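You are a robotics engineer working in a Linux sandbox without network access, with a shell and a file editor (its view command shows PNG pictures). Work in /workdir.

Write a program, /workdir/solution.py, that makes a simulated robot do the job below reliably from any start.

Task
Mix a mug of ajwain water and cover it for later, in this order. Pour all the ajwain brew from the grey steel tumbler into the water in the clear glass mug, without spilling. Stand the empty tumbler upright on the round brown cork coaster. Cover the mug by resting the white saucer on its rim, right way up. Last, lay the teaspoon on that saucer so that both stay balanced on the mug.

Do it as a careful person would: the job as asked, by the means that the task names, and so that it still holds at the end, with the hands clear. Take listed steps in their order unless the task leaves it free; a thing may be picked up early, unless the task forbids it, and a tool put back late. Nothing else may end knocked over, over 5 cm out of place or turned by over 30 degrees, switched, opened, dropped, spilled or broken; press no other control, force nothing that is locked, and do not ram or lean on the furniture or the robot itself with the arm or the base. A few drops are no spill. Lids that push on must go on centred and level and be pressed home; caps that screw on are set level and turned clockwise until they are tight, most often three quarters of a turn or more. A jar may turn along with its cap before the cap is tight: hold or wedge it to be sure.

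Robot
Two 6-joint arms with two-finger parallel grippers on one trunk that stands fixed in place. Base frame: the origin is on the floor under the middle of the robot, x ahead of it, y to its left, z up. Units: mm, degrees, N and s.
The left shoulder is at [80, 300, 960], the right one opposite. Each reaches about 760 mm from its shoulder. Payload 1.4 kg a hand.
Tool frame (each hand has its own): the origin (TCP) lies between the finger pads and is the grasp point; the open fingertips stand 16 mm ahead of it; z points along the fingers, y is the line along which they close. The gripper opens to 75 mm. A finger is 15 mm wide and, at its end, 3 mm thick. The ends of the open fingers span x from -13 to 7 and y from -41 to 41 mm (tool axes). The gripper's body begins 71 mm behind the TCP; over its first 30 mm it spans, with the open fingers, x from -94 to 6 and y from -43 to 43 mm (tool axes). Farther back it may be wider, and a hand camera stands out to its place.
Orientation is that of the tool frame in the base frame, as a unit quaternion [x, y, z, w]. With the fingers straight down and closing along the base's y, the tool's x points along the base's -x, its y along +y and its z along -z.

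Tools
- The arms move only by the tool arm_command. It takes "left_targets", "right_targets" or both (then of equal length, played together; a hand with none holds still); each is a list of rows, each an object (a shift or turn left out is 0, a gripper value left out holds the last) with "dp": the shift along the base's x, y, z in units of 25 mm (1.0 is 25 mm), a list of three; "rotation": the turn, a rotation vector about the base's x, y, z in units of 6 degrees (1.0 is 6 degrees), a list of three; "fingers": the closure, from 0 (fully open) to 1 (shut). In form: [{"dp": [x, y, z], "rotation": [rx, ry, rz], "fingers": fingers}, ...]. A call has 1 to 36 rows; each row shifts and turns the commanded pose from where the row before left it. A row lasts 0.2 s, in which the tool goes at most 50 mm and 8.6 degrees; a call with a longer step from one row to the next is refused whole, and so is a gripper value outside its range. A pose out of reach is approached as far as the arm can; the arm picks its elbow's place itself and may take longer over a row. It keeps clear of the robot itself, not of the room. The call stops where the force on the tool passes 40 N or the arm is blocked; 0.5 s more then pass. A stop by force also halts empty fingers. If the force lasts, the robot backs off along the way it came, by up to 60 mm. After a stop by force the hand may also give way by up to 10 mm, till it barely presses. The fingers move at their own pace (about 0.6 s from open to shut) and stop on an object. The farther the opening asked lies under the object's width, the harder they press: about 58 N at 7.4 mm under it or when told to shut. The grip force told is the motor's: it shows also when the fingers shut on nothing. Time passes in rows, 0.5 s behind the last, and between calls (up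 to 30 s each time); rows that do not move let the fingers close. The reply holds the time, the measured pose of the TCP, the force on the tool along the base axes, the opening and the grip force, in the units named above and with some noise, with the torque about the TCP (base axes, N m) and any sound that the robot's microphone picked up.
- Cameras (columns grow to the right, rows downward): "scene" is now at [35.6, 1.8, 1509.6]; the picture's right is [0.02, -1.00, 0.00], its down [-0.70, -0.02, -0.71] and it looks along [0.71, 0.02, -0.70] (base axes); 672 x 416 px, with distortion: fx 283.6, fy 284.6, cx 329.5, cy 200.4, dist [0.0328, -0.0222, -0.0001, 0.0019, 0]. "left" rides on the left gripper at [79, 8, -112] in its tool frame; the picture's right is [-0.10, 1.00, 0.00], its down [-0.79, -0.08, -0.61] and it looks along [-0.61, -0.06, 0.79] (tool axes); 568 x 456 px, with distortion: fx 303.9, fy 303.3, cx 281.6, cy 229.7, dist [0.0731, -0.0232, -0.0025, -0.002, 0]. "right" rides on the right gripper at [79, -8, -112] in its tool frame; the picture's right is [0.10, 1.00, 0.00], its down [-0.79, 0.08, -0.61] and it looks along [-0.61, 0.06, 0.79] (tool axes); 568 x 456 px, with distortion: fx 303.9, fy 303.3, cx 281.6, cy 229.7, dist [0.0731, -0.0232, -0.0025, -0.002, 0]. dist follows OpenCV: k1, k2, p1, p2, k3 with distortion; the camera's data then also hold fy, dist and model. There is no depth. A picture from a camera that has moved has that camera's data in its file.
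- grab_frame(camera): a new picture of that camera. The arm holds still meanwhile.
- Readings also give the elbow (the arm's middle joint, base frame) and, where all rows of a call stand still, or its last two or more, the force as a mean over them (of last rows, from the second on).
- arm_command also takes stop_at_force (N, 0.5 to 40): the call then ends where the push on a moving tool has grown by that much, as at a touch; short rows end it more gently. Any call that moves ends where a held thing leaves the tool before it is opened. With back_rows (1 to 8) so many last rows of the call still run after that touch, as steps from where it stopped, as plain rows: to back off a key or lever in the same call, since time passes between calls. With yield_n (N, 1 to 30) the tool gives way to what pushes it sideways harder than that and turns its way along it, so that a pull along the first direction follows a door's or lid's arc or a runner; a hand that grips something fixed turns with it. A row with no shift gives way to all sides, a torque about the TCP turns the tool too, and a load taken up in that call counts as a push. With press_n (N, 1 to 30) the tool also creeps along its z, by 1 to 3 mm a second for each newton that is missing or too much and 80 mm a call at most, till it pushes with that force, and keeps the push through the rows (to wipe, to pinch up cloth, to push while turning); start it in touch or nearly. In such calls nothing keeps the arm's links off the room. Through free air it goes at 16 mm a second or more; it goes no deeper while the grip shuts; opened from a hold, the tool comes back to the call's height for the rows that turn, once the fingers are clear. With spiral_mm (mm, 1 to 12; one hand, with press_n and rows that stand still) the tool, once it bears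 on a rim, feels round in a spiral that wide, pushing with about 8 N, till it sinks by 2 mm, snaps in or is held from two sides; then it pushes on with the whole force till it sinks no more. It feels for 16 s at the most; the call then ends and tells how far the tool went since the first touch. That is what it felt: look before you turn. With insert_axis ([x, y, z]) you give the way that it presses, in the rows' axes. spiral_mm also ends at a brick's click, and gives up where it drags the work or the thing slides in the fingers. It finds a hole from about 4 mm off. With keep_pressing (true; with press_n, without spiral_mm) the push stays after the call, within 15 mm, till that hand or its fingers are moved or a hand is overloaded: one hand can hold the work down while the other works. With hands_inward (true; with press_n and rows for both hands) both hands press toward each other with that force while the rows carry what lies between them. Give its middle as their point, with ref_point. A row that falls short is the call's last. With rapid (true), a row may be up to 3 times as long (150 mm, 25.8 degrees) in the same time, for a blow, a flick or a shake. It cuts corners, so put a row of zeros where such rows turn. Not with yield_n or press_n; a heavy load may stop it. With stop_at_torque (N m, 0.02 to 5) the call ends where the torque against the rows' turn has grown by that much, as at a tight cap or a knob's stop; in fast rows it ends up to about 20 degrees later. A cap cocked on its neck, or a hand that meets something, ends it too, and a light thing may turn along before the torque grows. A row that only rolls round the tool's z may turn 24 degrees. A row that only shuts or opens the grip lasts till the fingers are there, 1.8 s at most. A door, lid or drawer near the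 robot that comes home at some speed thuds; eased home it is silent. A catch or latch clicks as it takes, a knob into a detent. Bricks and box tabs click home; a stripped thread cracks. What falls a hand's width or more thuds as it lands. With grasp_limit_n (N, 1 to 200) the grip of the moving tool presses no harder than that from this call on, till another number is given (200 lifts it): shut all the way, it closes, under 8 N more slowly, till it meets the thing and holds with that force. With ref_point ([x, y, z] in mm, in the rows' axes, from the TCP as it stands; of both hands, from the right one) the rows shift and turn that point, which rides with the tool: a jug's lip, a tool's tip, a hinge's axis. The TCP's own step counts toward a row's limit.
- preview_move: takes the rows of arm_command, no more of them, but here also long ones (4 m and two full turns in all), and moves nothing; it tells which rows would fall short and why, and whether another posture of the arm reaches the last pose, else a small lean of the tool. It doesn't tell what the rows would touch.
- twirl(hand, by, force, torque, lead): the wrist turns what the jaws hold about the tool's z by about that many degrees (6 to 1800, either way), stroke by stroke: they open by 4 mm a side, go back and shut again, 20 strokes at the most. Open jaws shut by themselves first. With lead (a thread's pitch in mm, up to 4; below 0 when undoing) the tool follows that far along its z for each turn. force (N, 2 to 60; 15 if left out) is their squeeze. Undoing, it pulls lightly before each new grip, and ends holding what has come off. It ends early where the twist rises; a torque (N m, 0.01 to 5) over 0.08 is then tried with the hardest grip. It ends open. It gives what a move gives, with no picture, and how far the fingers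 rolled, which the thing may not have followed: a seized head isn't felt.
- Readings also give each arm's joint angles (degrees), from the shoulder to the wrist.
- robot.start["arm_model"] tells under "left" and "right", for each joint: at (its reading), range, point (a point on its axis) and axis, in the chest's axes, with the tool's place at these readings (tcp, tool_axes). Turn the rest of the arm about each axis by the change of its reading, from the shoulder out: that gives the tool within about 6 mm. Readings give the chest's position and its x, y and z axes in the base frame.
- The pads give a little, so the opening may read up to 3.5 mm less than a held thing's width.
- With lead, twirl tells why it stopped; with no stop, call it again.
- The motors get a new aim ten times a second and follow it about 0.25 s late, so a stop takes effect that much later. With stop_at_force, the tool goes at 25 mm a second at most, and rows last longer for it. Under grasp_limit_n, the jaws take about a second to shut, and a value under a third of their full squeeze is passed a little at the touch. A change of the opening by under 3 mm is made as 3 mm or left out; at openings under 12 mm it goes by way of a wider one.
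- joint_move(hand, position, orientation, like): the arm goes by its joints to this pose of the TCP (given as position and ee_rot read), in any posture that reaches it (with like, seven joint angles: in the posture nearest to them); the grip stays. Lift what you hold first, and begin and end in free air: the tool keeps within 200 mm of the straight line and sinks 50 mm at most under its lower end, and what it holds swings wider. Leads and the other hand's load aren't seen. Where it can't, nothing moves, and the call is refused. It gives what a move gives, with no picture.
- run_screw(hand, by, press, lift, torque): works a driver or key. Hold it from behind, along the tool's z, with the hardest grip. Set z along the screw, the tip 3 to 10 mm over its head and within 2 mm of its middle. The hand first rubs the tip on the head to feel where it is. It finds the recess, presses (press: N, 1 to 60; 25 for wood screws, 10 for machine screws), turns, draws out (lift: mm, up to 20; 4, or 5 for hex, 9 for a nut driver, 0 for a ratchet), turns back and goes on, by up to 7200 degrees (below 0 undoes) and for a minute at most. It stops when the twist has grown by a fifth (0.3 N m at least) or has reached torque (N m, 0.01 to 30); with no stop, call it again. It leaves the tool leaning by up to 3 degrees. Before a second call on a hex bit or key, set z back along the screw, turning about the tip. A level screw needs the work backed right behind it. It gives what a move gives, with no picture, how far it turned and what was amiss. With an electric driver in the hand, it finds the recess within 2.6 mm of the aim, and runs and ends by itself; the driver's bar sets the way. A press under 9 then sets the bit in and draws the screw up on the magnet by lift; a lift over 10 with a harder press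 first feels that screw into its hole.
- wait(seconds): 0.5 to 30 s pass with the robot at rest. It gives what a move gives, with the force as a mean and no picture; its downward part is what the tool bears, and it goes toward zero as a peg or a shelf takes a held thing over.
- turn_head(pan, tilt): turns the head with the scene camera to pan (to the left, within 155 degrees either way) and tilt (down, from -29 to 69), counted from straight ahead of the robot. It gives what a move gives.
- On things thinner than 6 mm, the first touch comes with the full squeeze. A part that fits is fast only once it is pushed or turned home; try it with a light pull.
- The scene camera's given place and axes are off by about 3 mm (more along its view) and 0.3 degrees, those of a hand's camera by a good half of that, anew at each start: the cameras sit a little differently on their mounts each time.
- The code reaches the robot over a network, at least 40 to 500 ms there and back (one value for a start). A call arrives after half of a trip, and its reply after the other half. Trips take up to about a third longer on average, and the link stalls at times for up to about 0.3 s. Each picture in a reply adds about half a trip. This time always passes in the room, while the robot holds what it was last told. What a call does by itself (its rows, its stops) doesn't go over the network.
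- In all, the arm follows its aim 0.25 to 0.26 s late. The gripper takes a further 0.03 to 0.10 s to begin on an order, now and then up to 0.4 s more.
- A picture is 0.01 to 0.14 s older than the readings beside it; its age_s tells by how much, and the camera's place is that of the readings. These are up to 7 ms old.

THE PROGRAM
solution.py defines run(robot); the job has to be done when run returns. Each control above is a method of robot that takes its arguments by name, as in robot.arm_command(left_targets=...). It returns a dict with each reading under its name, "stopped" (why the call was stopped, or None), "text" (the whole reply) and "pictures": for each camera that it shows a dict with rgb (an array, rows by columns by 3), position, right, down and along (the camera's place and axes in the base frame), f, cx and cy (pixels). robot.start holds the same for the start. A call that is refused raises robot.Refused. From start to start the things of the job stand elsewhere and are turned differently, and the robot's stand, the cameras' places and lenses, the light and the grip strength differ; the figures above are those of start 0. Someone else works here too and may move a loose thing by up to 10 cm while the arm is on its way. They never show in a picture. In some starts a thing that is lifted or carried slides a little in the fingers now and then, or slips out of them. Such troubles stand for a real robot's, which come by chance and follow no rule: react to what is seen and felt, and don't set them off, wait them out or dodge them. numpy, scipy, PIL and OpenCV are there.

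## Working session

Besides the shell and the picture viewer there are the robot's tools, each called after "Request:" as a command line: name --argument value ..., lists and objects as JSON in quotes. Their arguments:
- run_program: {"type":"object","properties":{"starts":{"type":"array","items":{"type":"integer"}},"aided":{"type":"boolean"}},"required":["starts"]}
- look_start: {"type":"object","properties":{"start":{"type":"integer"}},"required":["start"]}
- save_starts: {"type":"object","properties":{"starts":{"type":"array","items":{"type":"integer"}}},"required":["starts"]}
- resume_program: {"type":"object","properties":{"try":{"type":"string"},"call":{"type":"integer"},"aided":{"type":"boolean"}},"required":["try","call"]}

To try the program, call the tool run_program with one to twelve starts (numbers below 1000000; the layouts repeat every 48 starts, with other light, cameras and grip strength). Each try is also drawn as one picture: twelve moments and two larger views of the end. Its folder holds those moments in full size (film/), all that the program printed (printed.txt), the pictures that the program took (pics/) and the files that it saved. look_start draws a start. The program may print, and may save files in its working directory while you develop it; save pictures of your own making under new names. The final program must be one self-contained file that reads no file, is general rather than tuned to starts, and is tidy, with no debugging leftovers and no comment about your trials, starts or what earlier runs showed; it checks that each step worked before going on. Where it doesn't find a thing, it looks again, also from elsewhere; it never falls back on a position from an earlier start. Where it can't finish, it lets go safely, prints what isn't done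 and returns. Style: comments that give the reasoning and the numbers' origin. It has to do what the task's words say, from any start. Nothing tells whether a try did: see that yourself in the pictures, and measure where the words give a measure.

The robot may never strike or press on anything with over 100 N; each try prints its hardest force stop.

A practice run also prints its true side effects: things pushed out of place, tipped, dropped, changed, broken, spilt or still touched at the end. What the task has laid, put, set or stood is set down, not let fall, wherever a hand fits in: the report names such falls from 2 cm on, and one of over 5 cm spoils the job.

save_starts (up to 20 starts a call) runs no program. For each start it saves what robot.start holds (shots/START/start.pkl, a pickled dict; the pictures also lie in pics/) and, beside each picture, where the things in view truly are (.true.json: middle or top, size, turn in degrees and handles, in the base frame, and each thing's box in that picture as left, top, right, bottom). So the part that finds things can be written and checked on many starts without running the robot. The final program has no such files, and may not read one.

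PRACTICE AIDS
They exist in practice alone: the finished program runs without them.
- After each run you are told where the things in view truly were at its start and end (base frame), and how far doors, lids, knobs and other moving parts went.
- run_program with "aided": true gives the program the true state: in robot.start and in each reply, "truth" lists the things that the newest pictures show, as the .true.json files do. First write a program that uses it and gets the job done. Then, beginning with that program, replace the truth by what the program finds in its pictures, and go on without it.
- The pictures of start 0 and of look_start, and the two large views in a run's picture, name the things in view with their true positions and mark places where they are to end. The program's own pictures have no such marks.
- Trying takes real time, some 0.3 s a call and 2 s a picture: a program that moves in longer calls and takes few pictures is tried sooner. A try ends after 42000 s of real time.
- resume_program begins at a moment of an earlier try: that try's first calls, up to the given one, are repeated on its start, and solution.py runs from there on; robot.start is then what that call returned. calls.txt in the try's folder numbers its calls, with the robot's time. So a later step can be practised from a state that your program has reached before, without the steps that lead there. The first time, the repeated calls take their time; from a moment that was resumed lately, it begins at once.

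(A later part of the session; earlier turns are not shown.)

```bash
cd /workdir; for s in 262 307 310 312; do echo == $s; grep "grip  tum\|PICK tum\|SET tum" runs/044_start$s/dev.txt | cut -c1-120; done
```

```text
== 262
PICK tumbler right 4
     #47 grip  tum w63.2 [-1.  1. -3.  0.  2.  0.] d17 h38 p10 lean 2
     #49 grip  tum w63.2 [-3. -1.  1. -0. -1. -0.] d16 h35 p10 lean 1
     #56 grip  tum w63.2 [ 1. -0.  0.  0. -0. -0.] d14 h37 p10 lean 45
     #58 grip  tum w63.2 [ 0.  0.  0.  0. -0. -0.] d14 h37 p11 lean 60
     #60 grip  tum w62.8 [ 0.  0. -0.  0.  0.  0.] d14 h38 p10 lean 83
     #62 grip  tum w62.8 [ 0. -0. -0. -0. -0.  0.] d14 h38 p10 lean 106
     #68 grip  tum w62.8 [ 1. -1.  0. -0.  0. -0.] d14 h39 p10 lean 1
     #71 grip  tum w62.8 [ 0. -0. -1. -0.  0.  0.] d15 h39 p10 lean 12
SET tumbler [610.4 131.9 921.6] lean 12 pitch 22
== 307
PICK tumbler left 0
     #49 grip  tum w68.8 [-1.  0. -3. -0. -2.  0.] d9 h30 p30 lean 2
     #51 grip  tum w68.8 [-0.  0.  0. -0. -0.  0.] d9 h30 p30 lean 1
     #59 grip  tum w68.8 [ 0.  0. -0.  0. -0. -0.] d9 h29 p30 lean 45
     #61 grip  tum w68.4 [-0.  0. -1. -0.  1.  0.] d10 h29 p29 lean 60
     #63 grip  tum w68.4 [ 0.  0.  0. -0. -0.  0.] d10 h29 p29 lean 83
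     #65 grip  tum w68.4 [ 1.  1.  1. -0.  1. -0.] d10 h30 p29 lean 106
     #71 grip  tum w68.0 [ 1. -0.  1. -0. -1.  0.] d9 h31 p30 lean 1
     #74 grip  tum w68.0 [-1. -0. -0.  0.  0. -0.] d9 h30 p29 lean 0
SET tumbler [699.7 270.6 916.7] lean 0 pitch 29
== 310
PICK tumbler right 4
     #48 grip  tum w62.9 [-2.  0. -4.  0. -6. -2.] d16 h34 p18 lean 6
     #50 grip  tum w62.9 [-2. -0.  4. -0.  8.  1.] d12 h35 p10 lean 8
     #57 grip  tum w62.7 [ 0. -0. -0.  0. -0.  0.] d13 h36 p10 lean 45
     #59 grip  tum w62.7 [ 0. -0. -0. -0. -0.  0.] d13 h36 p11 lean 60
     #61 grip  tum w62.4 [-1.  0.  1.  0.  2. -1.] d12 h36 p9 lean 83
     #63 grip  tum w62.4 [ 0. -0. -1. -0. -1.  0.] d13 h36 p9 lean 106
     #69 grip  tum w62.4 [ 1. -1.  0.  0. -0.  0.] d13 h37 p9 lean 0
     #72 grip  tum w62.4 [-0. -1. -1.  0.  0.  0.] d15 h37 p9 lean 12
SET tumbler [606.3 135.8 927.7] lean 12 pitch 21
== 312
PICK tumbler left 0
     #45 grip  tum w68.0 [ 0.  0. -4.  0. -1. -0.] d10 h30 p29 lean 1
     #47 grip  tum w68.0 [ 0.  0. -0.  0. -0. -0.] d10 h31 p29 lean 0
SET tumbler [563. 210. 910.] lean 0 pitch 29
PICK tumbler right 4
     #71 grip  tum w63.0 [-4.  0. -3.  0.  2. -0.] d16 h34 p10 lean 2
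     #73 grip  tum w63.0 [ 2.  0.  1. -0.  0.  0.] d15 h36 p10 lean 0
     #83 grip  tum w63.0 [ 1.  0. -0. -0. -0.  0.] d14 h39 p11 lean 45
     #85 grip  tum w63.0 [ 0. -0.  0. -0.  0.  0.] d14 h39 p11 lean 60
     #87 grip  tum w62.8 [ 0. -0. -0. -0.  0.  0.] d14 h39 p11 lean 83
     #89 grip  tum w62.8 [-0. -0. -0.  0. -0. -0.] d14 h39 p11 lean 106
     #95 grip  tum w62.8 [-0.  0.  0.  0.  1. -0.] d14 h39 p10 lean 1
     #98 grip  tum w62.8 [ 0.  0. -0. -0.  1. -0.] d14 h39 p9 lean 1
SET tumbler [563. 210. 910.] lean 0 pitch 9
PICK tumbler left 2
     #118 grip  tum w63.2 [-6. -0.  2. -0.  3.  1.] d1 h47 p19 lean 3
     #120 grip  tum w63.2 [-0. -0.  1.  0.  0. -1.] d0 h48 p19 lean 4
SET tumbler [789.6 234.6 929.5] lean 4 pitch 15
```

```bash
cd /workdir; ls; wc -l src/*.py; grep -n "#14[0-9]\|#15[0-9]\|#16[0-9]" runs/044_start264/dev.txt | head -80
```

```text
dev
pics
runs
shots
solution.py
src
src_v1
src_v10
src_v11
src_v2
src_v3
src_v4
src_v5
src_v6
src_v7
src_v8
src_v9
start0
  247 src/p1.py
  459 src/p2.py
  254 src/p3.py
  714 src/p4.py
 1674 total
100: 397 #141 settle  l err [0.5 1.7 1.6 0.  0.1 0.4] w 30.0 | est [768.3 230.  962. ] 0 | 
101: 406 #143 line    l err [ 0.2 -0.   0.1  0.3  0.5  0.1] w 30.0 | est [768.3 230.  962. ] 0 | 
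102: 411 #144 line    l err [ 1.5  0.2  0.1 -0.2 -0.2 -0.2] w 30.0 | est [768.3 230.  962. ] 0 | 
103:     #147 scene sau+ coa+ tum- find-tum=[-108.   -36.7] mug+ tea+
106:     #150 scene sau+ tum+ mug+ tea+
107:     #151 left  coa+0.74 tum- find-tum? mug+
108:     #153 scene sau+ mug+ tea+  find-tum?
109:     #154 left  coa- tum- find-tum? mug+0.74
110:     #157 right tum- find-tum?
111:     #162 scene sau+ coa- find-coa? tum+ mug+ tea+
114:     #165 scene sau+ mug+ tea+  find-tum?
115:     #166 left  coa+0.74 tum- find-tum=[  79.9 -108. ] mug+
118: 507 #168 line    l err [2.  1.1 0.3 0.  0.1 0. ] w 75.0 | est [765.2  84.2 956.4] 0 | 
```

```bash
cd /workdir; cat src/p4.py
```

```text
# ---------------------------------------------------------------- how things are held and moved

WEIGHT = {"tumbler": 1.4, "saucer": 1.7, "teaspoon": 0.2}
EMPTY_TUMBLER = 0.8
SQUEEZE = {"tumbler": 40, "saucer": 50, "teaspoon": 40}
JAWS = {"tumbler": OPEN, "saucer": 22, "teaspoon": 30}       # opening on the way in and out
FORK = 30                                                    # opening for pushing: two tips keep a thing straight
LEAST_WIDTH = {"tumbler": 50, "saucer": 0.15, "teaspoon": 2.8}      # the pads give, so thin things read thinner
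LIP_WIDTH = 63.5                                             # from here on the fingers also bear on the tumbler's lip
MOST_WIDTH = {"tumbler": 73.5, "saucer": 10, "teaspoon": 14}
# To where the fingers withdraw, and from where they come in, in the tool frame. As far as the arm's reach
# allows, the hand comes to the teaspoon steeper than it grips, so that its camera looks down on it. Where
# the teaspoon lies across the arm, the wrist may not bend that far: then the hand comes in from the side.
WITHDRAW = {"tumbler": shift(-18, 0, -60), "saucer": shift(0, 0, -45), "teaspoon": shift(-25, 0, -40)}
APPROACHES = {name: pose[None] for name, pose in WITHDRAW.items()}
APPROACHES["teaspoon"] = (turn("x", np.array([0.0, 0, 0, 18, -18]))
                          @ shift([-30, -20, -5, -20, -20], 0, [-35, -55, -65, -55, -55])
                          @ turn("y", np.array([22.0, 12, 0, 12, 12])))
# How far a thing may shift and swivel in the fingers, along and about the tool's axes.
IN_HAND = {"tumbler": [3, 1, 3, 1.5, 4, 1.5], "saucer": [3, 1.5, 3, 5, 3, 2], "teaspoon": [0] * 6}
RELAY = 50                                                   # the cost of setting a thing down for a new grip
CENTRED = {"tumbler": 70, "saucer": 8, "teaspoon": 110}     # how far each may sit from its base's middle
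TRIES, ATTEMPTS = 8, 7


def grips(name):
    """Ways to hold a thing: the tool's poses in the thing's frame, each with how poor it is."""
    if name == "tumbler":
        # From the side, the fingertips past its axis and the fingers' upper edges under its lip. A flatter hand
        # reaches farther, but must grip higher to keep its camera off the worktop, and the lip then keeps it
        # from going in as deep. The fourth grip holds by the lip alone, and is only for when nothing else reaches.
        # The last is flat and low, to pour far out: it can only be had where the camera hangs over the worktop's edge.
        beyond, height, pitch = np.array([[7.0, 8, 10, 12, 2], [40, 49, 58, 72, 42], [28, 25, 22, 24, 12]])
        return zip(shift(-beyond, 0, height) @ aim(0, pitch), [0, 30, 90, 280, 50])
    if name == "saucer":
        # By the rim, along its slope, the lower fingertip just over the worktop.
        return zip(shift(-73, 0, 20) @ aim(0, 28, np.array([90.0, -90])), [0, 0])
    # By the edges of the handle, from behind or from over the bowl, the fingertips on the worktop. Toward
    # the bowl the handle stands higher, and so lies deeper between the pads.
    x, heading, pitch = grid([-45, -25, -5, 10], [0, 180], [39, 50, 70])
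    tips = 16 * np.sin(np.radians(pitch)) + 7 * np.cos(np.radians(pitch))
    return zip(shift(x, 0, tips) @ turn("z", heading) @ shift(-6) @ aim(0, pitch),
               np.interp(x, [-45, -25, -5, 10], [35, 10, 0, 5]) + np.abs(pitch - 50) / 5)


def at(pose):
    """The upright pose at the same place."""
    return shift(*place(pose))


def leaning(name, poses, degrees):
    """Poses in which a thing stands on the edge of its foot, tipped toward its x or back."""
    foot = {"tumbler": 26, "saucer": 40, "teaspoon": 60}[name]
    return shift(0, 0, foot * np.abs(np.sin(np.radians(degrees)))) @ poses @ turn("y", degrees)


TILTS = np.array([0.0, 13, 25, 35, 45, 53, 60, 68, 75, 83, 90, 98, 106])


def pouring(height):
    """The tumbler's poses over the mug, as it tips toward x about its lip. The lip sinks and comes in
    as the wall below it swings clear; it stays short of the middle, as the stream runs forward."""
    inward = np.interp(TILTS, [0, 25, 45, 53, 75], [-85, -58, -30, -22, -15])
    over = np.interp(TILTS, [45, 60, 75], [20, 8, 0])
    return shift(inward, 0, HEIGHT["mug"] + height + over) @ turn("y", TILTS) @ shift(-37, 0, -HEIGHT["tumbler"])


def wetting(poses, grip):
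    """The cost of brew running over the lower finger, if the tumbler pours in these poses. The stream falls
    past the finger's whole thickness, so the lip's low point must lie some 25 mm beyond the finger's edge."""
    lips = inverse(grip) @ turn("z", bearing(-poses[..., 2, :2])) @ shift(37, 0, HEIGHT["tumbler"])
    beyond = (place(lips) - [-6, 0, 16]) @ [-0.82, 0, 0.57]      # the edge's tip and its normal: see blocks
    return np.interp(beyond, [5, 21, 27], [300, 30, 0]) * (lean(poses) > 90)


class Job:
    def __init__(self, robot):
        self.robot, self.world = robot, World(robot.start)
        self.arms = {hand: Arm(robot, self.world, hand) for hand in SIDES}
        self.weight = dict(WEIGHT)
        self.hidden = set()                          # things that an arm has kept every camera from seeing
        self.misses = collections.Counter()          # how often each hand has failed with each grip
        self.plain_water = {}                        # the water's colour before the pour, to each hand's camera
        self.pours = self.regrips = 0

    # ------------------------------------------------------------ looking

    def picture(self, camera):
        return self.world.develop(camera, self.robot.grab_frame(camera=camera)["pictures"][camera])

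    def look(self, camera, sought=(), anywhere=False):
        """Takes a picture and follows every known thing in it; tells which were seen. It searches for the
        sought things, and in the wide view of the head for all that are not where they were."""
        world, picture = self.world, self.picture(camera)
        seen = {name: world.check(picture, name) for name in DRUMS if name in world.anchor}
        for name in DRUMS:
            least = 0.8 if anywhere else 0           # once a thing has been missed, a poor fit proves nothing
            missed = name in sought and (seen.get(name) or 0) <= least or camera == "scene" and seen.get(name) == 0
            if missed and not world.holder.get(name):
                seen[name] = world.find(picture, name, anywhere)
        return seen

    def park(self, *arms):
        """Takes empty hands out of the way and out of the head's view."""
        for arm in arms or self.arms.values():
            home = shift(220, 480 * SIDES[arm.hand], 1050) @ aim(48 * SIDES[arm.hand], 75)
            if not arm.held and length(place(arm.pose) - place(home)) > 40:
                arm.travel(home)

    def other(self, arm):
        return next(other for other in self.arms.values() if other is not arm)

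    def search(self, *names):
        """Finds things anywhere: with the head, turned several ways, and then with the hand cameras."""
        missing = list(names)

        def done(camera, anywhere=True):
            seen = self.look(camera, missing, anywhere)
            missing[:] = [name for name in missing if not seen[name]]
            return not missing

        self.park()
        if done("scene", anywhere=False):
            return
        for pan, tilt in ((0, 48), (22, 44), (-22, 44), (0, 62)):
            self.robot.turn_head(pan=pan, tilt=tilt)
            if done("scene"):
                break
        self.robot.turn_head(pan=0, tilt=48)
        for arm in self.arms.values():
            for (out, pitch), heading in itertools.product(((300, 75), (420, 65)), (-10, -45, 15)):
                if missing and not arm.held:         # from high enough to pass over whatever is not yet found
                    arm.travel(shift(*arm.chain.base) @ turn("z", heading * SIDES[arm.hand])
                               @ shift(out, 0, 110) @ aim(0, pitch))
                    done(arm.hand)
            self.park(arm)
        if missing:
            raise Trouble("cannot find the " + " and the ".join(missing))

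    def in_place(self, name, arm):
        """Looks for a thing that the arm is about to work on. Tells whether it still is where it was."""
        marks = [[x, 0, 0] for x, *_ in DRUMS[name]]     # on its axis, or all along the teaspoon
        before = carry(self.world.pose(name), marks)
        seen = [self.look(camera, [name])[name] for camera in ("scene", arm.hand)]
        if not any(seen):                            # the arm is in the way: the other hand takes a look
            helper = self.other(arm)
            for pitch in (40, 65):
                if not any(seen) and self.view(helper, name, pitch, distance=220):
                    seen.append(self.look(helper.hand, [name])[name])
            self.park(helper)
        if not any(seen) and name in self.hidden:    # it was there all the same when last hidden like this
            self.hidden.remove(name)
            return True
        if not any(seen):
            self.stand_back(arm)
            self.search(name)
        still = length(carry(self.world.pose(name), marks) - before).max() < (22 if name == "teaspoon" else 8)
        if still and not any(seen):
            self.hidden.add(name)
        return still and any(seen)

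    def stand_back(self, arm):
        """Takes a hand up and to its own side, leaning as it does, and if it can still over the worktop."""
        out, up = grid([430, 380, 330, 280], [130, 100, 70])
        poses = shift(*arm.chain.base) @ turn("z", 25 * SIDES[arm.hand]) @ shift(out, 0, up)
        poses = poses @ turn("z", -arm.heading(arm.pose)) @ inverse(at(arm.pose)) @ arm.pose
        index = arm.best(poses[:, None], (430 - out) / 2 + (130 - up) / 3)[1]
        if index is not None:
            arm.travel(poses[index], 20)

    def view(self, arm, name, pitch, roll=0, distance=130):
        """Points the fingers, and so the hand camera, at a thing from some way off, if there is room."""
        world = self.world
        target = at(world.pose(name)) @ shift(0, 0, HEIGHT[name])
        swing, steeper, less, farther = grid([-45, -30, -15, 0, 15, 30, 45], [-25, -15, -8, 0, 10, 20],
                                             [0, 0.5] if roll else [0], [0, 40, 80, 130, 200, 280])
        poses = target @ aim(arm.heading(target) + swing, pitch + steeper, roll * (1 - less))
        poses = poses @ shift(0, 0, -distance - farther)
        cost = np.abs(swing) / 2 + np.abs(steeper) + 60 * less + farther / 5
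        cost[place(poses)[:, 2] < COUNTER + 70] = np.inf
        points, other_arm = carry(world.pose(name), hull(name)[::3]), arm.other_arm()

        def hidden(pose):
            sight = np.linspace(points, place(pose[0] @ world.seat[arm.hand]), 20)[1:]
            blocked = other_arm.query(sight, distance_upper_bound=30)[0] < 20
            for other in set(world.anchor) - {name}:
                blocked |= world.gap(other, sight) < -2
            return 200 * blocked.any(0).mean()

        index = arm.best(poses[:, None], cost, room=60, extra=hidden, other_arm=other_arm)[1]
        if index is not None:
            arm.travel(poses[index])
        return index is not None

    def survey(self):
        """Finds the things; some views of them in different postures then tell each arm's errors."""
        for arm in self.arms.values():               # a hand may begin below the worktop's edge
            if place(arm.pose)[2] < 1000:
                arm.line(shift(0, 0, 1030 - place(arm.pose)[2]) @ arm.pose, 25)
        self.robot.turn_head(pan=0, tilt=48)
        self.search(*DRUMS)
        for arm in self.arms.values():
            far_first = sorted(("saucer", "coaster", "tumbler", "mug"),
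                               key=lambda name: -length(place(self.world.pose(name)) - arm.chain.base))
            for name, pitch, roll in zip(far_first, (35, 45, 45, 60), (0, 70, -70, 0)):
                if self.view(arm, name, pitch, roll) and not self.look(arm.hand)[name]:
                    self.look("scene")
            self.park(arm)
            self.look("scene")
        self.world.find_edge(self.picture("scene"))

    # ------------------------------------------------------------ goals
    # A set of goals is a function of the arm. It gives many sequences of the thing's poses, the cost of
    # each, and how they are to be tested for room.

    def over_mug(self, arm):
        mug = at(self.world.pose("mug"))
        swing, spin, sense, height, raised, short, veer = grid(
            np.arange(-60, 61, 10), [48, 58, 68, 78, 88], [1, -1], [21, 27], [0, 25], [0, 4, 8, 12], [0, 25])
        toward = swing - sense * spin
        # Tipping turns a pitched hand's heading; veering against that keeps it pointing away from the shoulder.
        headings = toward[:, None] - (sense * veer)[:, None] * np.sin(np.radians(TILTS))
        # The lip must be low while the brew runs: from 40 mm over the rim it splashes out. Before the brew
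        # nears the lip and once it is out, the tumbler may be higher, and at first farther short of the mug.
        heights = height[:, None] + raised[:, None] * np.interp(TILTS, [13, 45, 83, 106], [1, 0, 0, 0.4])
        shorts = short[:, None] * np.interp(TILTS, [25, 53], [3.5, 1])
        poses = mug @ turn("z", arm.heading(mug)) @ shift(-shorts) @ turn("z", headings)
        poses = poses @ pouring(heights) @ turn("z", sense * spin)[:, None]
        poses = np.concatenate([poses[:, :1] @ shift(-80), poses], 1)      # from here its camera sees the mug
        cost = 2.5 * (height - 21) + raised / 4 + np.abs(swing) / 6 + short ** 2 / 4 + veer / 10
        cost += np.interp(spin, [48, 65, 78, 88], [9, 2, 0, 20])    # at 90 the lower finger comes closest to the rim
        cost += 25 * np.maximum(-np.cos(np.radians(toward + arm.heading(mug))), 0)     # tipping toward the robot
        cost += 12 * (sense == SIDES[arm.hand])      # from its own side the arm hides less
        return poses, cost, dict(room=10, opening=66)

    def on_coaster(self, arm):
        coaster = at(self.world.pose("coaster"))
        # At the very end of the arm's reach, the tumbler is put on the near side of the coaster, or slides
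        # down the last bit between the opening fingers: that lets the hand lie flatter.
        swing, short, tip, slide = grid(np.arange(-60, 61, 4), np.arange(0, 37, 4), np.arange(-12, 13, 2), [0, 6, 12])
        down = coaster @ turn("z", arm.heading(coaster)) @ shift(-short, 0, 6 + slide) @ turn("z", swing)
        down = leaning("tumbler", down, tip)
        cost = np.abs(swing) / 6 + short * (1 + short / 10) + np.abs(tip) + tip ** 2 / 10 + 3 * slide
        cost += 20 * np.maximum(short - 42 * np.sin(np.radians(tip)) - 36, 0)      # its weight nears the edge
        way = [shift(0, 0, 28 * share) @ down @ shift(-54 * share) for share in (1, 0.5, 0)]   # also the hand's way out
        return np.stack(way, 1), cost, dict(room=20, opening=OPEN, skip=["coaster"])
< truncated lines 249-426 >
...tumbler a little deeper until the fingers bear on its lip too: from a shallower grip it
        creeps out. Empty, it needs less of that."""
        for depth in (3, 6, 9):
            if LEAST_WIDTH["tumbler"] < arm.opening < LIP_WIDTH - (2 if self.pours else 0):
                arm.fingers(OPEN)
                arm.settle(shift(*depth * tool[:2, 2]) @ tool, 2)
                arm.fingers(0)

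    def rake(self):
        """A teaspoon that lies crosswise cannot be gripped far out or close before something tall. The
        fingertips then come down beyond it and draw it in. It follows straightest if drawn by its neck."""
        world = self.world
        along, side, swing, pitch, pull = grid([-35, -20, -5, 6], [90, -90], np.arange(-45, 46, 15),
                                               [39, 45, 55, 70], [35, 55, 75])
        beyond = (16 + 18 * np.abs(np.sin(np.radians(swing)))) / np.cos(np.radians(swing))    # both tips clear it
        lanes = shift(along) @ turn("z", side + swing)
        tips = aim(0, pitch) @ shift(-7, 0, -16)
        strokes = np.stack([lanes @ shift(out, 0, up) @ tips
                            for out, up in ((beyond, 30), (beyond, 0), (-pull, 0), (-pull, 30))], 1)
        drawn = lanes @ shift(-pull - 8) @ turn("z", -side) @ shift(-along)       # it ends square to the fingers
        cost = (6 - along) / 2 + np.abs(swing) / 3 + np.abs(pitch - 55) / 3 + np.abs(pull - 55) / 2
        cost += self.brink("teaspoon", world.pose("teaspoon") @ drawn)
        arm, index = self.plan_stroke(world.pose("teaspoon") @ strokes, cost, ["teaspoon"])
        if index is None:
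            raise Trouble("neither hand can get at the teaspoon")
        self.park(self.other(arm))
        arm.fingers(FORK)
        arm.travel(world.pose("teaspoon") @ strokes[index, 0], 20)
        if self.in_place("teaspoon", arm):
            above, *rest = world.pose("teaspoon") @ strokes[index]
            arm.settle(above, 3)
            for pose in rest:
                arm.line(pose, 6)
            world.stand("teaspoon", world.pose("teaspoon") @ drawn[index])
            self.search("teaspoon")

    def check_grip(self, arm):
        """Looks how the held thing sits in the fingers now, and at whatever else is in view. Gives 0 if the
        held thing should show, but does not."""
        picture = self.picture(arm.hand)
        share = self.world.fit_in_hand(picture, arm.held, IN_HAND[arm.held])
        for name in DRUMS:
            if name != arm.held:
                self.world.check(picture, name)
        return share

    def tool_for(self, arm, poses):
        """Where the tool must be for the held thing to have these poses."""
        return poses @ inverse(self.world.grip(arm.held))

    def hover(self, arm, goal):
        """Carries the held thing to the start of a goal, and looks how it has come through."""
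        arm.travel(self.tool_for(arm, goal[0]), 20)
        self.check_grip(arm)

    def confirm(self, arm, goals):
        """Plans afresh with all that is known now. Gives the goal if the hand is close to its start."""
        goal = self.plan_held(arm, goals)[2]
        if goal is not None and strides(np.stack([arm.pose, self.tool_for(arm, goal[0])]))[0] < 45:
            arm.line(self.tool_for(arm, goal[0]))
            return goal

    def bring(self, name, goals, base=None, later=None):
        """Carries a thing to the start of one of the goals, which may be at another thing, its base. Gives
        the arm and that goal."""
        for _ in range(TRIES):
            arm, goal = self.fetch(name, goals, later)
            self.hover(arm, goal)
            if (not base or self.in_place(base, arm)) and (goal := self.confirm(arm, goals)) is not None:
                return arm, goal
        raise Trouble(f"the {name} or its place keeps shifting")

    def put(self, name, goals, base=None):
        arm, goal = self.bring(name, goals, base)
        self.set_down(arm, goal[-1])

    def renew_grip(self, arm):
        """Between flat pads the round tumbler is only safe while the fingertips are past its axis. If it has
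        slid farther out than that, it is set down to be taken afresh. Tells whether it was."""
        tool = inverse(self.world.grip("tumbler"))
        past_axis = place(tool @ shift(0, 0, 16))[:2] @ tool[:2, 2] / length(tool[:2, 2])
        if past_axis > 1 or self.regrips >= 3:       # it may be that no deeper grip reaches
            return False
        self.regrips += 1
        self.put("tumbler", self.aside("tumbler"))
        return True

    def let_go(self, arm, name):
        arm.fingers(JAWS[name])
        start = arm.pose
        if name == "tumbler":                        # its lip is wider than the open fingers: out before up
            arm.line(start @ shift(0, 0, -30))
        arm.line(start @ WITHDRAW[name])

    def set_down(self, arm, pose):
        """Lowers the held thing until it rests, lets go and withdraws."""
        name, tool = arm.held, self.tool_for(arm, pose)
        posture, height = arm.solve(tool)[0], place(tool)[2]
        if name == "teaspoon":                       # a nearly straight arm wavers in height, and could press on it
            height += np.interp(posture[2], [20, 35], [5, 0])
        above = arm.poses(arm.swung(posture, height + 16))
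        arm.line(above)
        arm.settle(above, 3.5, leeway=6)
        arm.lower(height + 6)                        # this step takes up the joint's friction, the next is exact
        arm.lower(height - 2)
        if name == "tumbler":
            self.bottom_out(arm, tool)
        self.world.release(name)
        arm.follow(arm.posture, 4)                   # the arm stops bearing the weight
        self.let_go(arm, name)

    def bottom_out(self, arm, tool):
        """Makes sure that the tumbler is down. Let go from higher up, it would hang in the open fingers
        by its lip. If it is not, the hand camera is likely on the worktop: the next try keeps that higher."""
        for _ in range(2):
            if place(arm.pose)[2] > place(tool)[2] + 4:
                arm.lower(place(tool)[2] - 2)
        if place(arm.pose)[2] > place(tool)[2] + 8:
            arm.headroom += 4
            arm.line(shift(0, 0, 25) @ tool)
            raise Trouble("the tumbler does not come down")

    def clear_hands(self):
        """After a slip or a stop: empty hands open, back out the way they point, and park."""
        for arm in self.arms.values():
            if not arm.held and place(arm.pose)[0] > 280:
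                arm.fingers(max(arm.opening, JAWS["teaspoon"]))
                arm.line(shift(0, 0, 15) @ arm.pose @ shift(0, 0, -55))
        self.park()

    def give_up(self):
        """Stands whatever is still held on a free spot of the worktop, and takes the hands away."""
        for arm in self.arms.values():
            if arm.held:
                goal = self.plan_held(arm, self.aside(arm.held))[2]
                if goal is None:
                    raise Trouble(f"no free spot for the {arm.held}, which the {arm.hand} hand still holds")
                self.hover(arm, goal)
                self.set_down(arm, goal[-1])
        self.clear_hands()

    # ------------------------------------------------------------ the steps

    def pour(self):
        """Tips the tumbler out over the mug, following it in the fingers as it goes."""
        world = self.world
        if not world.holder["tumbler"]:
            self.search("tumbler")
        arm, goal = self.bring("tumbler", self.over_mug, "mug", self.on_coaster)
        if self.renew_grip(arm):
            return self.pour()
        plain_water = self.plain_water.setdefault(arm.hand, world.water_colour(self.picture(arm.hand)))
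        mug = place(world.pose("mug"))

        def move(poses, pace):
            arm.follow(arm.solve(self.tool_for(arm, poses))[0], pace)

        try:
            move(goal[:6], 14)                       # to 45 degrees, where nothing runs yet
            self.look(arm.hand, ["mug"])
            if length(place(world.pose("mug")) - mug) > 15:
                raise Trouble("the mug has been moved")
            for stretch in (goal[6:8], goal[8:11], goal[11:], goal[-1:]):
                self.check_grip(arm)
                world.load[arm.hand] = np.interp(lean(stretch[-1]), [60, 95], [self.weight["tumbler"], EMPTY_TUMBLER])
                move(stretch, 5)
            self.robot.wait(seconds=3)               # the last of it drains
            self.weight["tumbler"] = EMPTY_TUMBLER
            self.pours += lean(world.pose("tumbler")) > 97
        finally:
            if arm.held:                             # back the same way, so that drips still land in the mug
                move(goal[lean(goal) < lean(world.pose("tumbler")) + 1][::-1], 12)
        self.check_grip(arm)
        # The brew tints the water. A tumbler that has been upended over the mug twice is empty anyway.
        tint = length(world.water_colour(self.picture(arm.hand)) - plain_water)
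        if self.pours < (2 if tint < 0.025 else 1):
            raise Trouble("the brew has not been seen to go into the mug")

    def rests_on(self, name, base):
        """Looks where a thing is, with the hands out of the way. Tells whether it sits well on its base."""
        world = self.world
        if name == "teaspoon" and length(world.offset(name, base)) < CENTRED[name]:
            self.search(base)
            if world.dark_share(self.picture("scene")) > 0.02:       # it covers a twentieth of the dish
                return True
        self.search(name)
        return length(world.offset(name, base)) < CENTRED[name] and name != "teaspoon"

    def put_on(self, name, goals, base):
        if self.world.holder[name] or not self.rests_on(name, base):
            self.put(name, goals, base)
            if not self.rests_on(name, base):
                raise Trouble(f"the {name} does not sit well on the {base}")

    def stand_tumbler(self):
        """Stands it on the coaster, and pushes it farther on while its foot overhangs."""
        world = self.world
        if world.holder["tumbler"]:
            self.renew_grip(self.arms[world.holder["tumbler"]])
        self.put_on("tumbler", self.on_coaster, "coaster")
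        for _ in range(3):                           # the foot's radius is 24 mm less than the coaster's
            if length(world.offset("tumbler", "coaster")) > 17 and self.push_tumbler():
                self.put_on("tumbler", self.on_coaster, "coaster")
        if length(world.offset("tumbler", "coaster")) > 44:
            self.put("tumbler", self.on_coaster, "coaster")
            raise Trouble("the tumbler was half off the coaster")

    def push_tumbler(self):
        """Pushes it toward the coaster's middle. The fingertips need not get round it for that, and so reach
        some 30 mm farther; a longer stroke than 25 mm could tip it over. Tells whether an arm reached."""
        world = self.world
        offset = world.offset("tumbler", "coaster")
        swing, height, pitch, push = grid(np.arange(-30, 31, 6), [30, 40, 50, 60], np.arange(12, 31, 2),
                                          [10, 15, 20, 25])
        start = at(world.pose("tumbler")) @ turn("z", bearing(-offset))
        tips = turn("z", swing) @ shift(-26.5, 0, height) @ aim(0, pitch) @ shift(0, 0, -16)
        ways = np.stack([start @ shift(-24) @ tips, start @ shift(push) @ tips], 1)
        cost = np.abs(swing) / 3 + height / 3 + 3 * np.abs(min(length(offset), 25) - push)
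        arm, index = self.plan_stroke(ways, cost, ["tumbler", "coaster"])
        if index is not None:
            arm.fingers(FORK)
            arm.travel(ways[index, 0], 20)
            arm.settle(ways[index, 0], 3)
            arm.line(ways[index, 1], 4)
            arm.line(ways[index, 0])
            world.stand("tumbler", start @ shift(push[index], 0, COUNTER + SEATS["coaster"][1] - place(start)[2]))
        return index is not None

    def covered(self):
        """Whether the saucer was on the mug when last seen."""
        return not self.world.holder["saucer"] and length(self.world.offset("saucer", "mug")) < SEATS["mug"][0]

    def cover_mug(self):
        """The saucer will overhang the mug. If the teaspoon would then be hard to get at, it is moved first,
        unless it is the saucer in its present place that blocks it."""
        world = self.world
        if not world.holder["saucer"] and not self.covered():
            free_now = self.can_take("teaspoon")
            now, world.anchor["saucer"] = world.anchor["saucer"], world.pose("mug") @ shift(0, 0, SEATS["mug"][1])
            holds = self.holds("teaspoon", self.on_saucer)
            hard = self.choose("teaspoon", holds)[0] > holds[0][0] + RELAY
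            move = world.holder["teaspoon"] or hard and (free_now or not self.can_take("teaspoon"))
            aside = move and self.aside("teaspoon", *holds[0][1:])
            world.anchor["saucer"] = now
            if move:
                self.put("teaspoon", aside)
        self.put_on("saucer", self.on_mug, "mug")

    def lay_teaspoon(self):
        """Lays it on the saucer. Should it have got in under the saucer's rim, the mug is uncovered for it."""
        world = self.world
        if (self.covered() and place(world.pose("teaspoon"))[2] < COUNTER + 5 and not world.holder["teaspoon"]
                and length(world.offset("teaspoon", "mug")) < 160 and not self.can_take("teaspoon")):
            self.put("saucer", self.aside("saucer"))
        if not self.covered():
            self.cover_mug()
        self.put_on("teaspoon", self.on_saucer, "saucer")

    def insist(self, step):
        """Carries out a step; after trouble it clears the hands and starts that step afresh."""
        for attempt in range(ATTEMPTS):
            try:
                if attempt:
                    self.clear_hands()
                return step()
            except Trouble as trouble:
                print(f"Trouble: {trouble}.")
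        raise Trouble(f"{ATTEMPTS} attempts have failed")


def run(robot):
    job = Job(robot)
    placing = [("stand the tumbler on the coaster", job.stand_tumbler),
               ("cover the mug with the saucer", job.cover_mug),
               ("lay the teaspoon on the saucer", job.lay_teaspoon)]
    plan = [("find the things", job.survey), ("pour the brew into the mug", job.pour), *placing]
    steps = plan + placing                           # the second round checks that it all still holds
    try:
        while steps:
            job.insist(steps[0][1])
            steps.pop(0)
        print("Done.")
    except (Trouble, robot.Refused) as trouble:
        left = "; ".join(step[0] for step in plan if step in steps)
        print(f"Cannot go on: {trouble}. Not done, or not checked at the end: {left}.")
        try:
            job.give_up()
        except (Trouble, robot.Refused) as trouble:
            print(f"The hands are not clear: {trouble}.")
```

```bash
cd /workdir; sed -n 247,430p src/p4.py
```

```text
        way = [shift(0, 0, 28 * share) @ down @ shift(-54 * share) for share in (1, 0.5, 0)]   # also the hand's way out
        return np.stack(way, 1), cost, dict(room=20, opening=OPEN, skip=["coaster"])

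    def on_mug(self, arm):
        mug = at(self.world.pose("mug"))
        swing = np.arange(-90.0, 91, 5)
        down = mug @ turn("z", arm.heading(mug) + swing) @ shift(0, 0, SEATS["mug"][1])
        way = np.stack([down @ shift(-10, 0, 25), down], 1)
        return way, np.abs(swing) / 6, dict(room=6, opening=10, skip=["mug", "teaspoon"])

    def on_saucer(self, arm):
        if not self.covered():
            raise Trouble("the saucer is no longer on the mug")
        saucer = at(self.world.pose("saucer"))
        yaw, short, along, tip = grid(np.arange(0, 360, 10), [0, 8, 16], [0, -10, -20, -32, -44],
                                      [-12, -8, -4, 0, 4, 8, 14])
        heading = turn("z", arm.heading(saucer))
        down = heading @ shift(-short) @ turn("z", yaw) @ shift(along) @ turn("y", tip)
        # Down until handle or bowl meets the dish. The other end then has a little way to fall.
        x = np.arange(-72, 70, 4)
        underside = carry(down, place(shift(x, 0, np.interp(x, [-72, -45, 5, 48, 70], [1, 3, 11, 0, 6]))))
        over = underside[..., 2] - np.interp(length(underside[..., :2]), *DISH)
        fall = over[:, x > 25].min(1) - over.min(1) + (over[:, x < 0].min(1) - over.min(1)) / 2
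        cost = short / 2 + np.abs(along + 10) / 3 + (length(place(down)) / 4) ** 2 + 1.5 * fall
        down = saucer @ shift(0, 0, 4.5 - over.min(1)) @ down       # just short of it: a push would tip the saucer
        start = saucer @ heading @ shift(-15, 0, 22) @ inverse(saucer @ heading) @ down
        return np.stack([start, down], 1), cost, dict(room=10, opening=20, skip=["saucer", "mug"])

    def brink(self, name, poses):
        """The cost of leaving a thing in poses near the worktop's edge, which is known to about 10 mm."""
        inside = carry(poses, hull(name))[..., 0].min(-1) - self.world.edge
        return np.where(inside > 10, np.maximum(40 - inside, 0), np.inf)

    def aside(self, name, taker=None, grip=None):
        """Goals on the worktop between the arms, from where the taker can pick the thing with that grip."""
        x, y, yaw, tip = grid(np.arange(self.world.edge + 50, 600, 30), np.arange(-210, 211, 30),
                              np.arange(0, 360, 15), [0, 6, 12, 18, 23])
        down = shift(x, y, COUNTER) @ turn("z", yaw)
        cost = np.abs(x - 500) / 10 + np.abs(y) / 15 + 4 * tip + self.brink(name, down)
        if taker:
            alike = 5 if name == "teaspoon" else 120     # a round thing is the same whichever way it is turned
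            cost += np.repeat([self.plan_pick(taker, name, grip, pose)[0] for pose in down[::alike]], alike)
        down = leaning(name, down, tip)
        return lambda arm: (np.stack([shift(0, 0, 25) @ down, down], 1), cost, dict(room=40, opening=JAWS[name]))

    # ------------------------------------------------------------ planning

    def plan_pick(self, arm, name, grip, pose):
        """The cost of taking a thing from a pose with this grip, and the tool's best way in."""
        if name == "teaspoon":                       # only right along it: taken askew, it tips onto its edge
            tools, cost = (at(pose) @ turn("z", bearing(pose[:3, 0])) @ grip)[None], np.zeros(1)
        else:
            swing = np.arange(-90.0, 91, 5)
            tools, cost = pose @ turn("z", arm.heading(pose) - bearing(pose[:3, 0]) + swing) @ grip, np.abs(swing) / 6
        ways = np.vstack([np.stack([tools @ approach, tools], 1) for approach in APPROACHES[name]])
        cost = np.concatenate([cost + 12 * min(rank, 2) for rank in range(len(APPROACHES[name]))])
        cost, index = arm.best(ways, cost, opening=JAWS[name], skip=[name])
        return cost, None if index is None else ways[index]

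    def can_take(self, name):
        """Whether either hand can grip a thing where it lies."""
        return any(self.plan_pick(arm, name, grip, self.world.pose(name))[1] is not None
                   for arm in self.arms.values() for grip, _ in grips(name))

    def plan_goal(self, arm, name, grip, goals):
        """The cost of the best of the goals with this grip, and that goal."""
        poses, costs, how = goals(arm)
        if name == "tumbler":
            costs = costs + wetting(poses[:, -1], grip)
        if arm.held == name:                         # of goals that are alike, it keeps to the one at hand
            away = step_of(inverse(arm.pose) @ poses[:, 0] @ grip)
            costs = costs - np.maximum(60 - length(away[:, :3]) - 4 * length(away[:, 3:]), 0) / 4
        cost, index = arm.best(poses @ grip, costs, grip=(name, inverse(grip)), **how)
        return cost, None if index is None else poses[index]

    def plan_held(self, arm, goals):
        cost, goal = self.plan_goal(arm, arm.held, inverse(self.world.grip(arm.held)), goals)
        return cost, arm, goal

    def plan_stroke(self, ways, cost, touched):
        """The arm that is best for one of these strokes of the empty fingertips, and that stroke's index."""
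        (cost, index), arm = min(((arm.best(ways, cost, room=15, opening=FORK, skip=touched), arm)
                                  for arm in self.arms.values()), key=lambda option: option[0][0])
        return arm, index if cost < 200 else None

    def holds(self, name, goals):
        """Each arm and grip with the cost of taking the thing to the goals with it, the best first."""
        options = [(poor + self.plan_goal(arm, name, grip, goals)[0], arm, grip)
                   for arm in self.arms.values() for grip, poor in grips(name)]
        return sorted(options, key=lambda option: option[0])

    def choose(self, name, holds, later=None):
        """The best of these holds when the cost of getting it, and of a later goal, is counted in."""
        best = np.inf, None, None
        for cost, arm, grip in holds:
            if cost < best[0]:
                cost += self.plan_pick(arm, name, grip, self.world.pose(name))[0]
                cost += 20 * self.misses[arm.hand, grip.tobytes()]
                if later:
                    cost += min(self.plan_goal(arm, name, grip, later)[0], RELAY)
                if cost < best[0]:
                    best = cost, arm, grip
        return best

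    def fetch(self, name, goals, later=None):
        """Gets a thing into a hand that can take it to the goals, if need be by setting it down for a
        new grip. Gives that arm and the best goal."""
        for _ in range(TRIES):
            holder = self.arms.get(self.world.holder[name])
            if holder:
                cost, arm, way = self.plan_held(holder, goals)
                print("fetch", name, cost, 0, False)  # DEV
                if cost < RELAY:
                    return arm, way
            elif name == "teaspoon" and not self.can_take(name):
                self.rake()
                continue
            holds = self.holds(name, goals)
            ideal = holds[0][0]
            if not holder:
                cost, arm, way = self.choose(name, holds, later)
            relayed = False
            if ideal + RELAY * (2 if later and not holder else 1) < cost:
                aside = self.aside(name, *holds[0][1:])
                relay = self.plan_held(holder, aside) if holder else self.choose(name, self.holds(name, aside))
                relayed = relay[0] + ideal + RELAY < cost
                if relayed:
                    cost, arm, way = relay
            print("fetch", name, cost, ideal, relayed)  # DEV
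            if not np.isfinite(cost):
                raise Trouble(f"neither arm can take the {name} to its place")
            if not holder:
                self.pick(arm, name, way)
            elif not relayed:
                return arm, way
            else:
                self.hover(arm, way)
                if (way := self.confirm(arm, aside)) is not None:
                    self.set_down(arm, way[-1])
        raise Trouble(f"could not get hold of the {name}")

    # ------------------------------------------------------------ handling

    def pick(self, arm, name, grip):
        """Takes a thing. Gives up, with the hand clear, if it has been moved or the grip fails."""
        world = self.world
        self.park(self.other(arm))
        arm.fingers(JAWS[name])
        self.view(arm, name, 60 if name == "teaspoon" else 45, -0.6 * bearing(grip[2, :2] * [-1, 1]))
        if not self.in_place(name, arm):
            return
        way = self.plan_pick(arm, name, grip, world.pose(name))[1]
        if way is None:
            return
        relative = inverse(world.pose(name)) @ way
        arm.travel(way[0])
        if not self.in_place(name, arm):
            return
        approach, tool = world.pose(name) @ relative
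        arm.settle(approach, 4)
        arm.line(tool)
        arm.settle(tool, 2)
        if name == "teaspoon":                       # makes sure that the fingertips are down on the worktop
            arm.line(shift(0, 0, -3) @ tool)
        arm.fingers(0, grasp_limit_n=SQUEEZE[name])
        if name == "tumbler" and lean(tool) > 108:   # a flat hand does not get to its lip
            self.deepen(arm, tool)
        if not LEAST_WIDTH[name] < arm.opening < MOST_WIDTH[name]:
            self.misses[arm.hand, grip.tobytes()] += 1
            return self.let_go(arm, name)
        spot = arm.pose @ inverse(grip)
        world.put(name, spot, IN_HAND[name], arm.hand)
        world.load[arm.hand] = self.weight[name]
        arm.line(shift(0, 0, 30) @ arm.pose)
        if self.check_grip(arm) == 0 and not self.misses[arm.hand, grip.tobytes()]:
            self.misses[arm.hand, grip.tobytes()] += 1       # it does not sit in the fingers as meant
            self.set_down(arm, spot)

    def deepen(self, arm, tool):
        """Takes the tumbler a little deeper until the fingers bear on its lip too: from a shallower grip it
        creeps out. Empty, it needs less of that."""
        for depth in (3, 6, 9):
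            if LEAST_WIDTH["tumbler"] < arm.opening < LIP_WIDTH - (2 if self.pours else 0):
                arm.fingers(OPEN)
```

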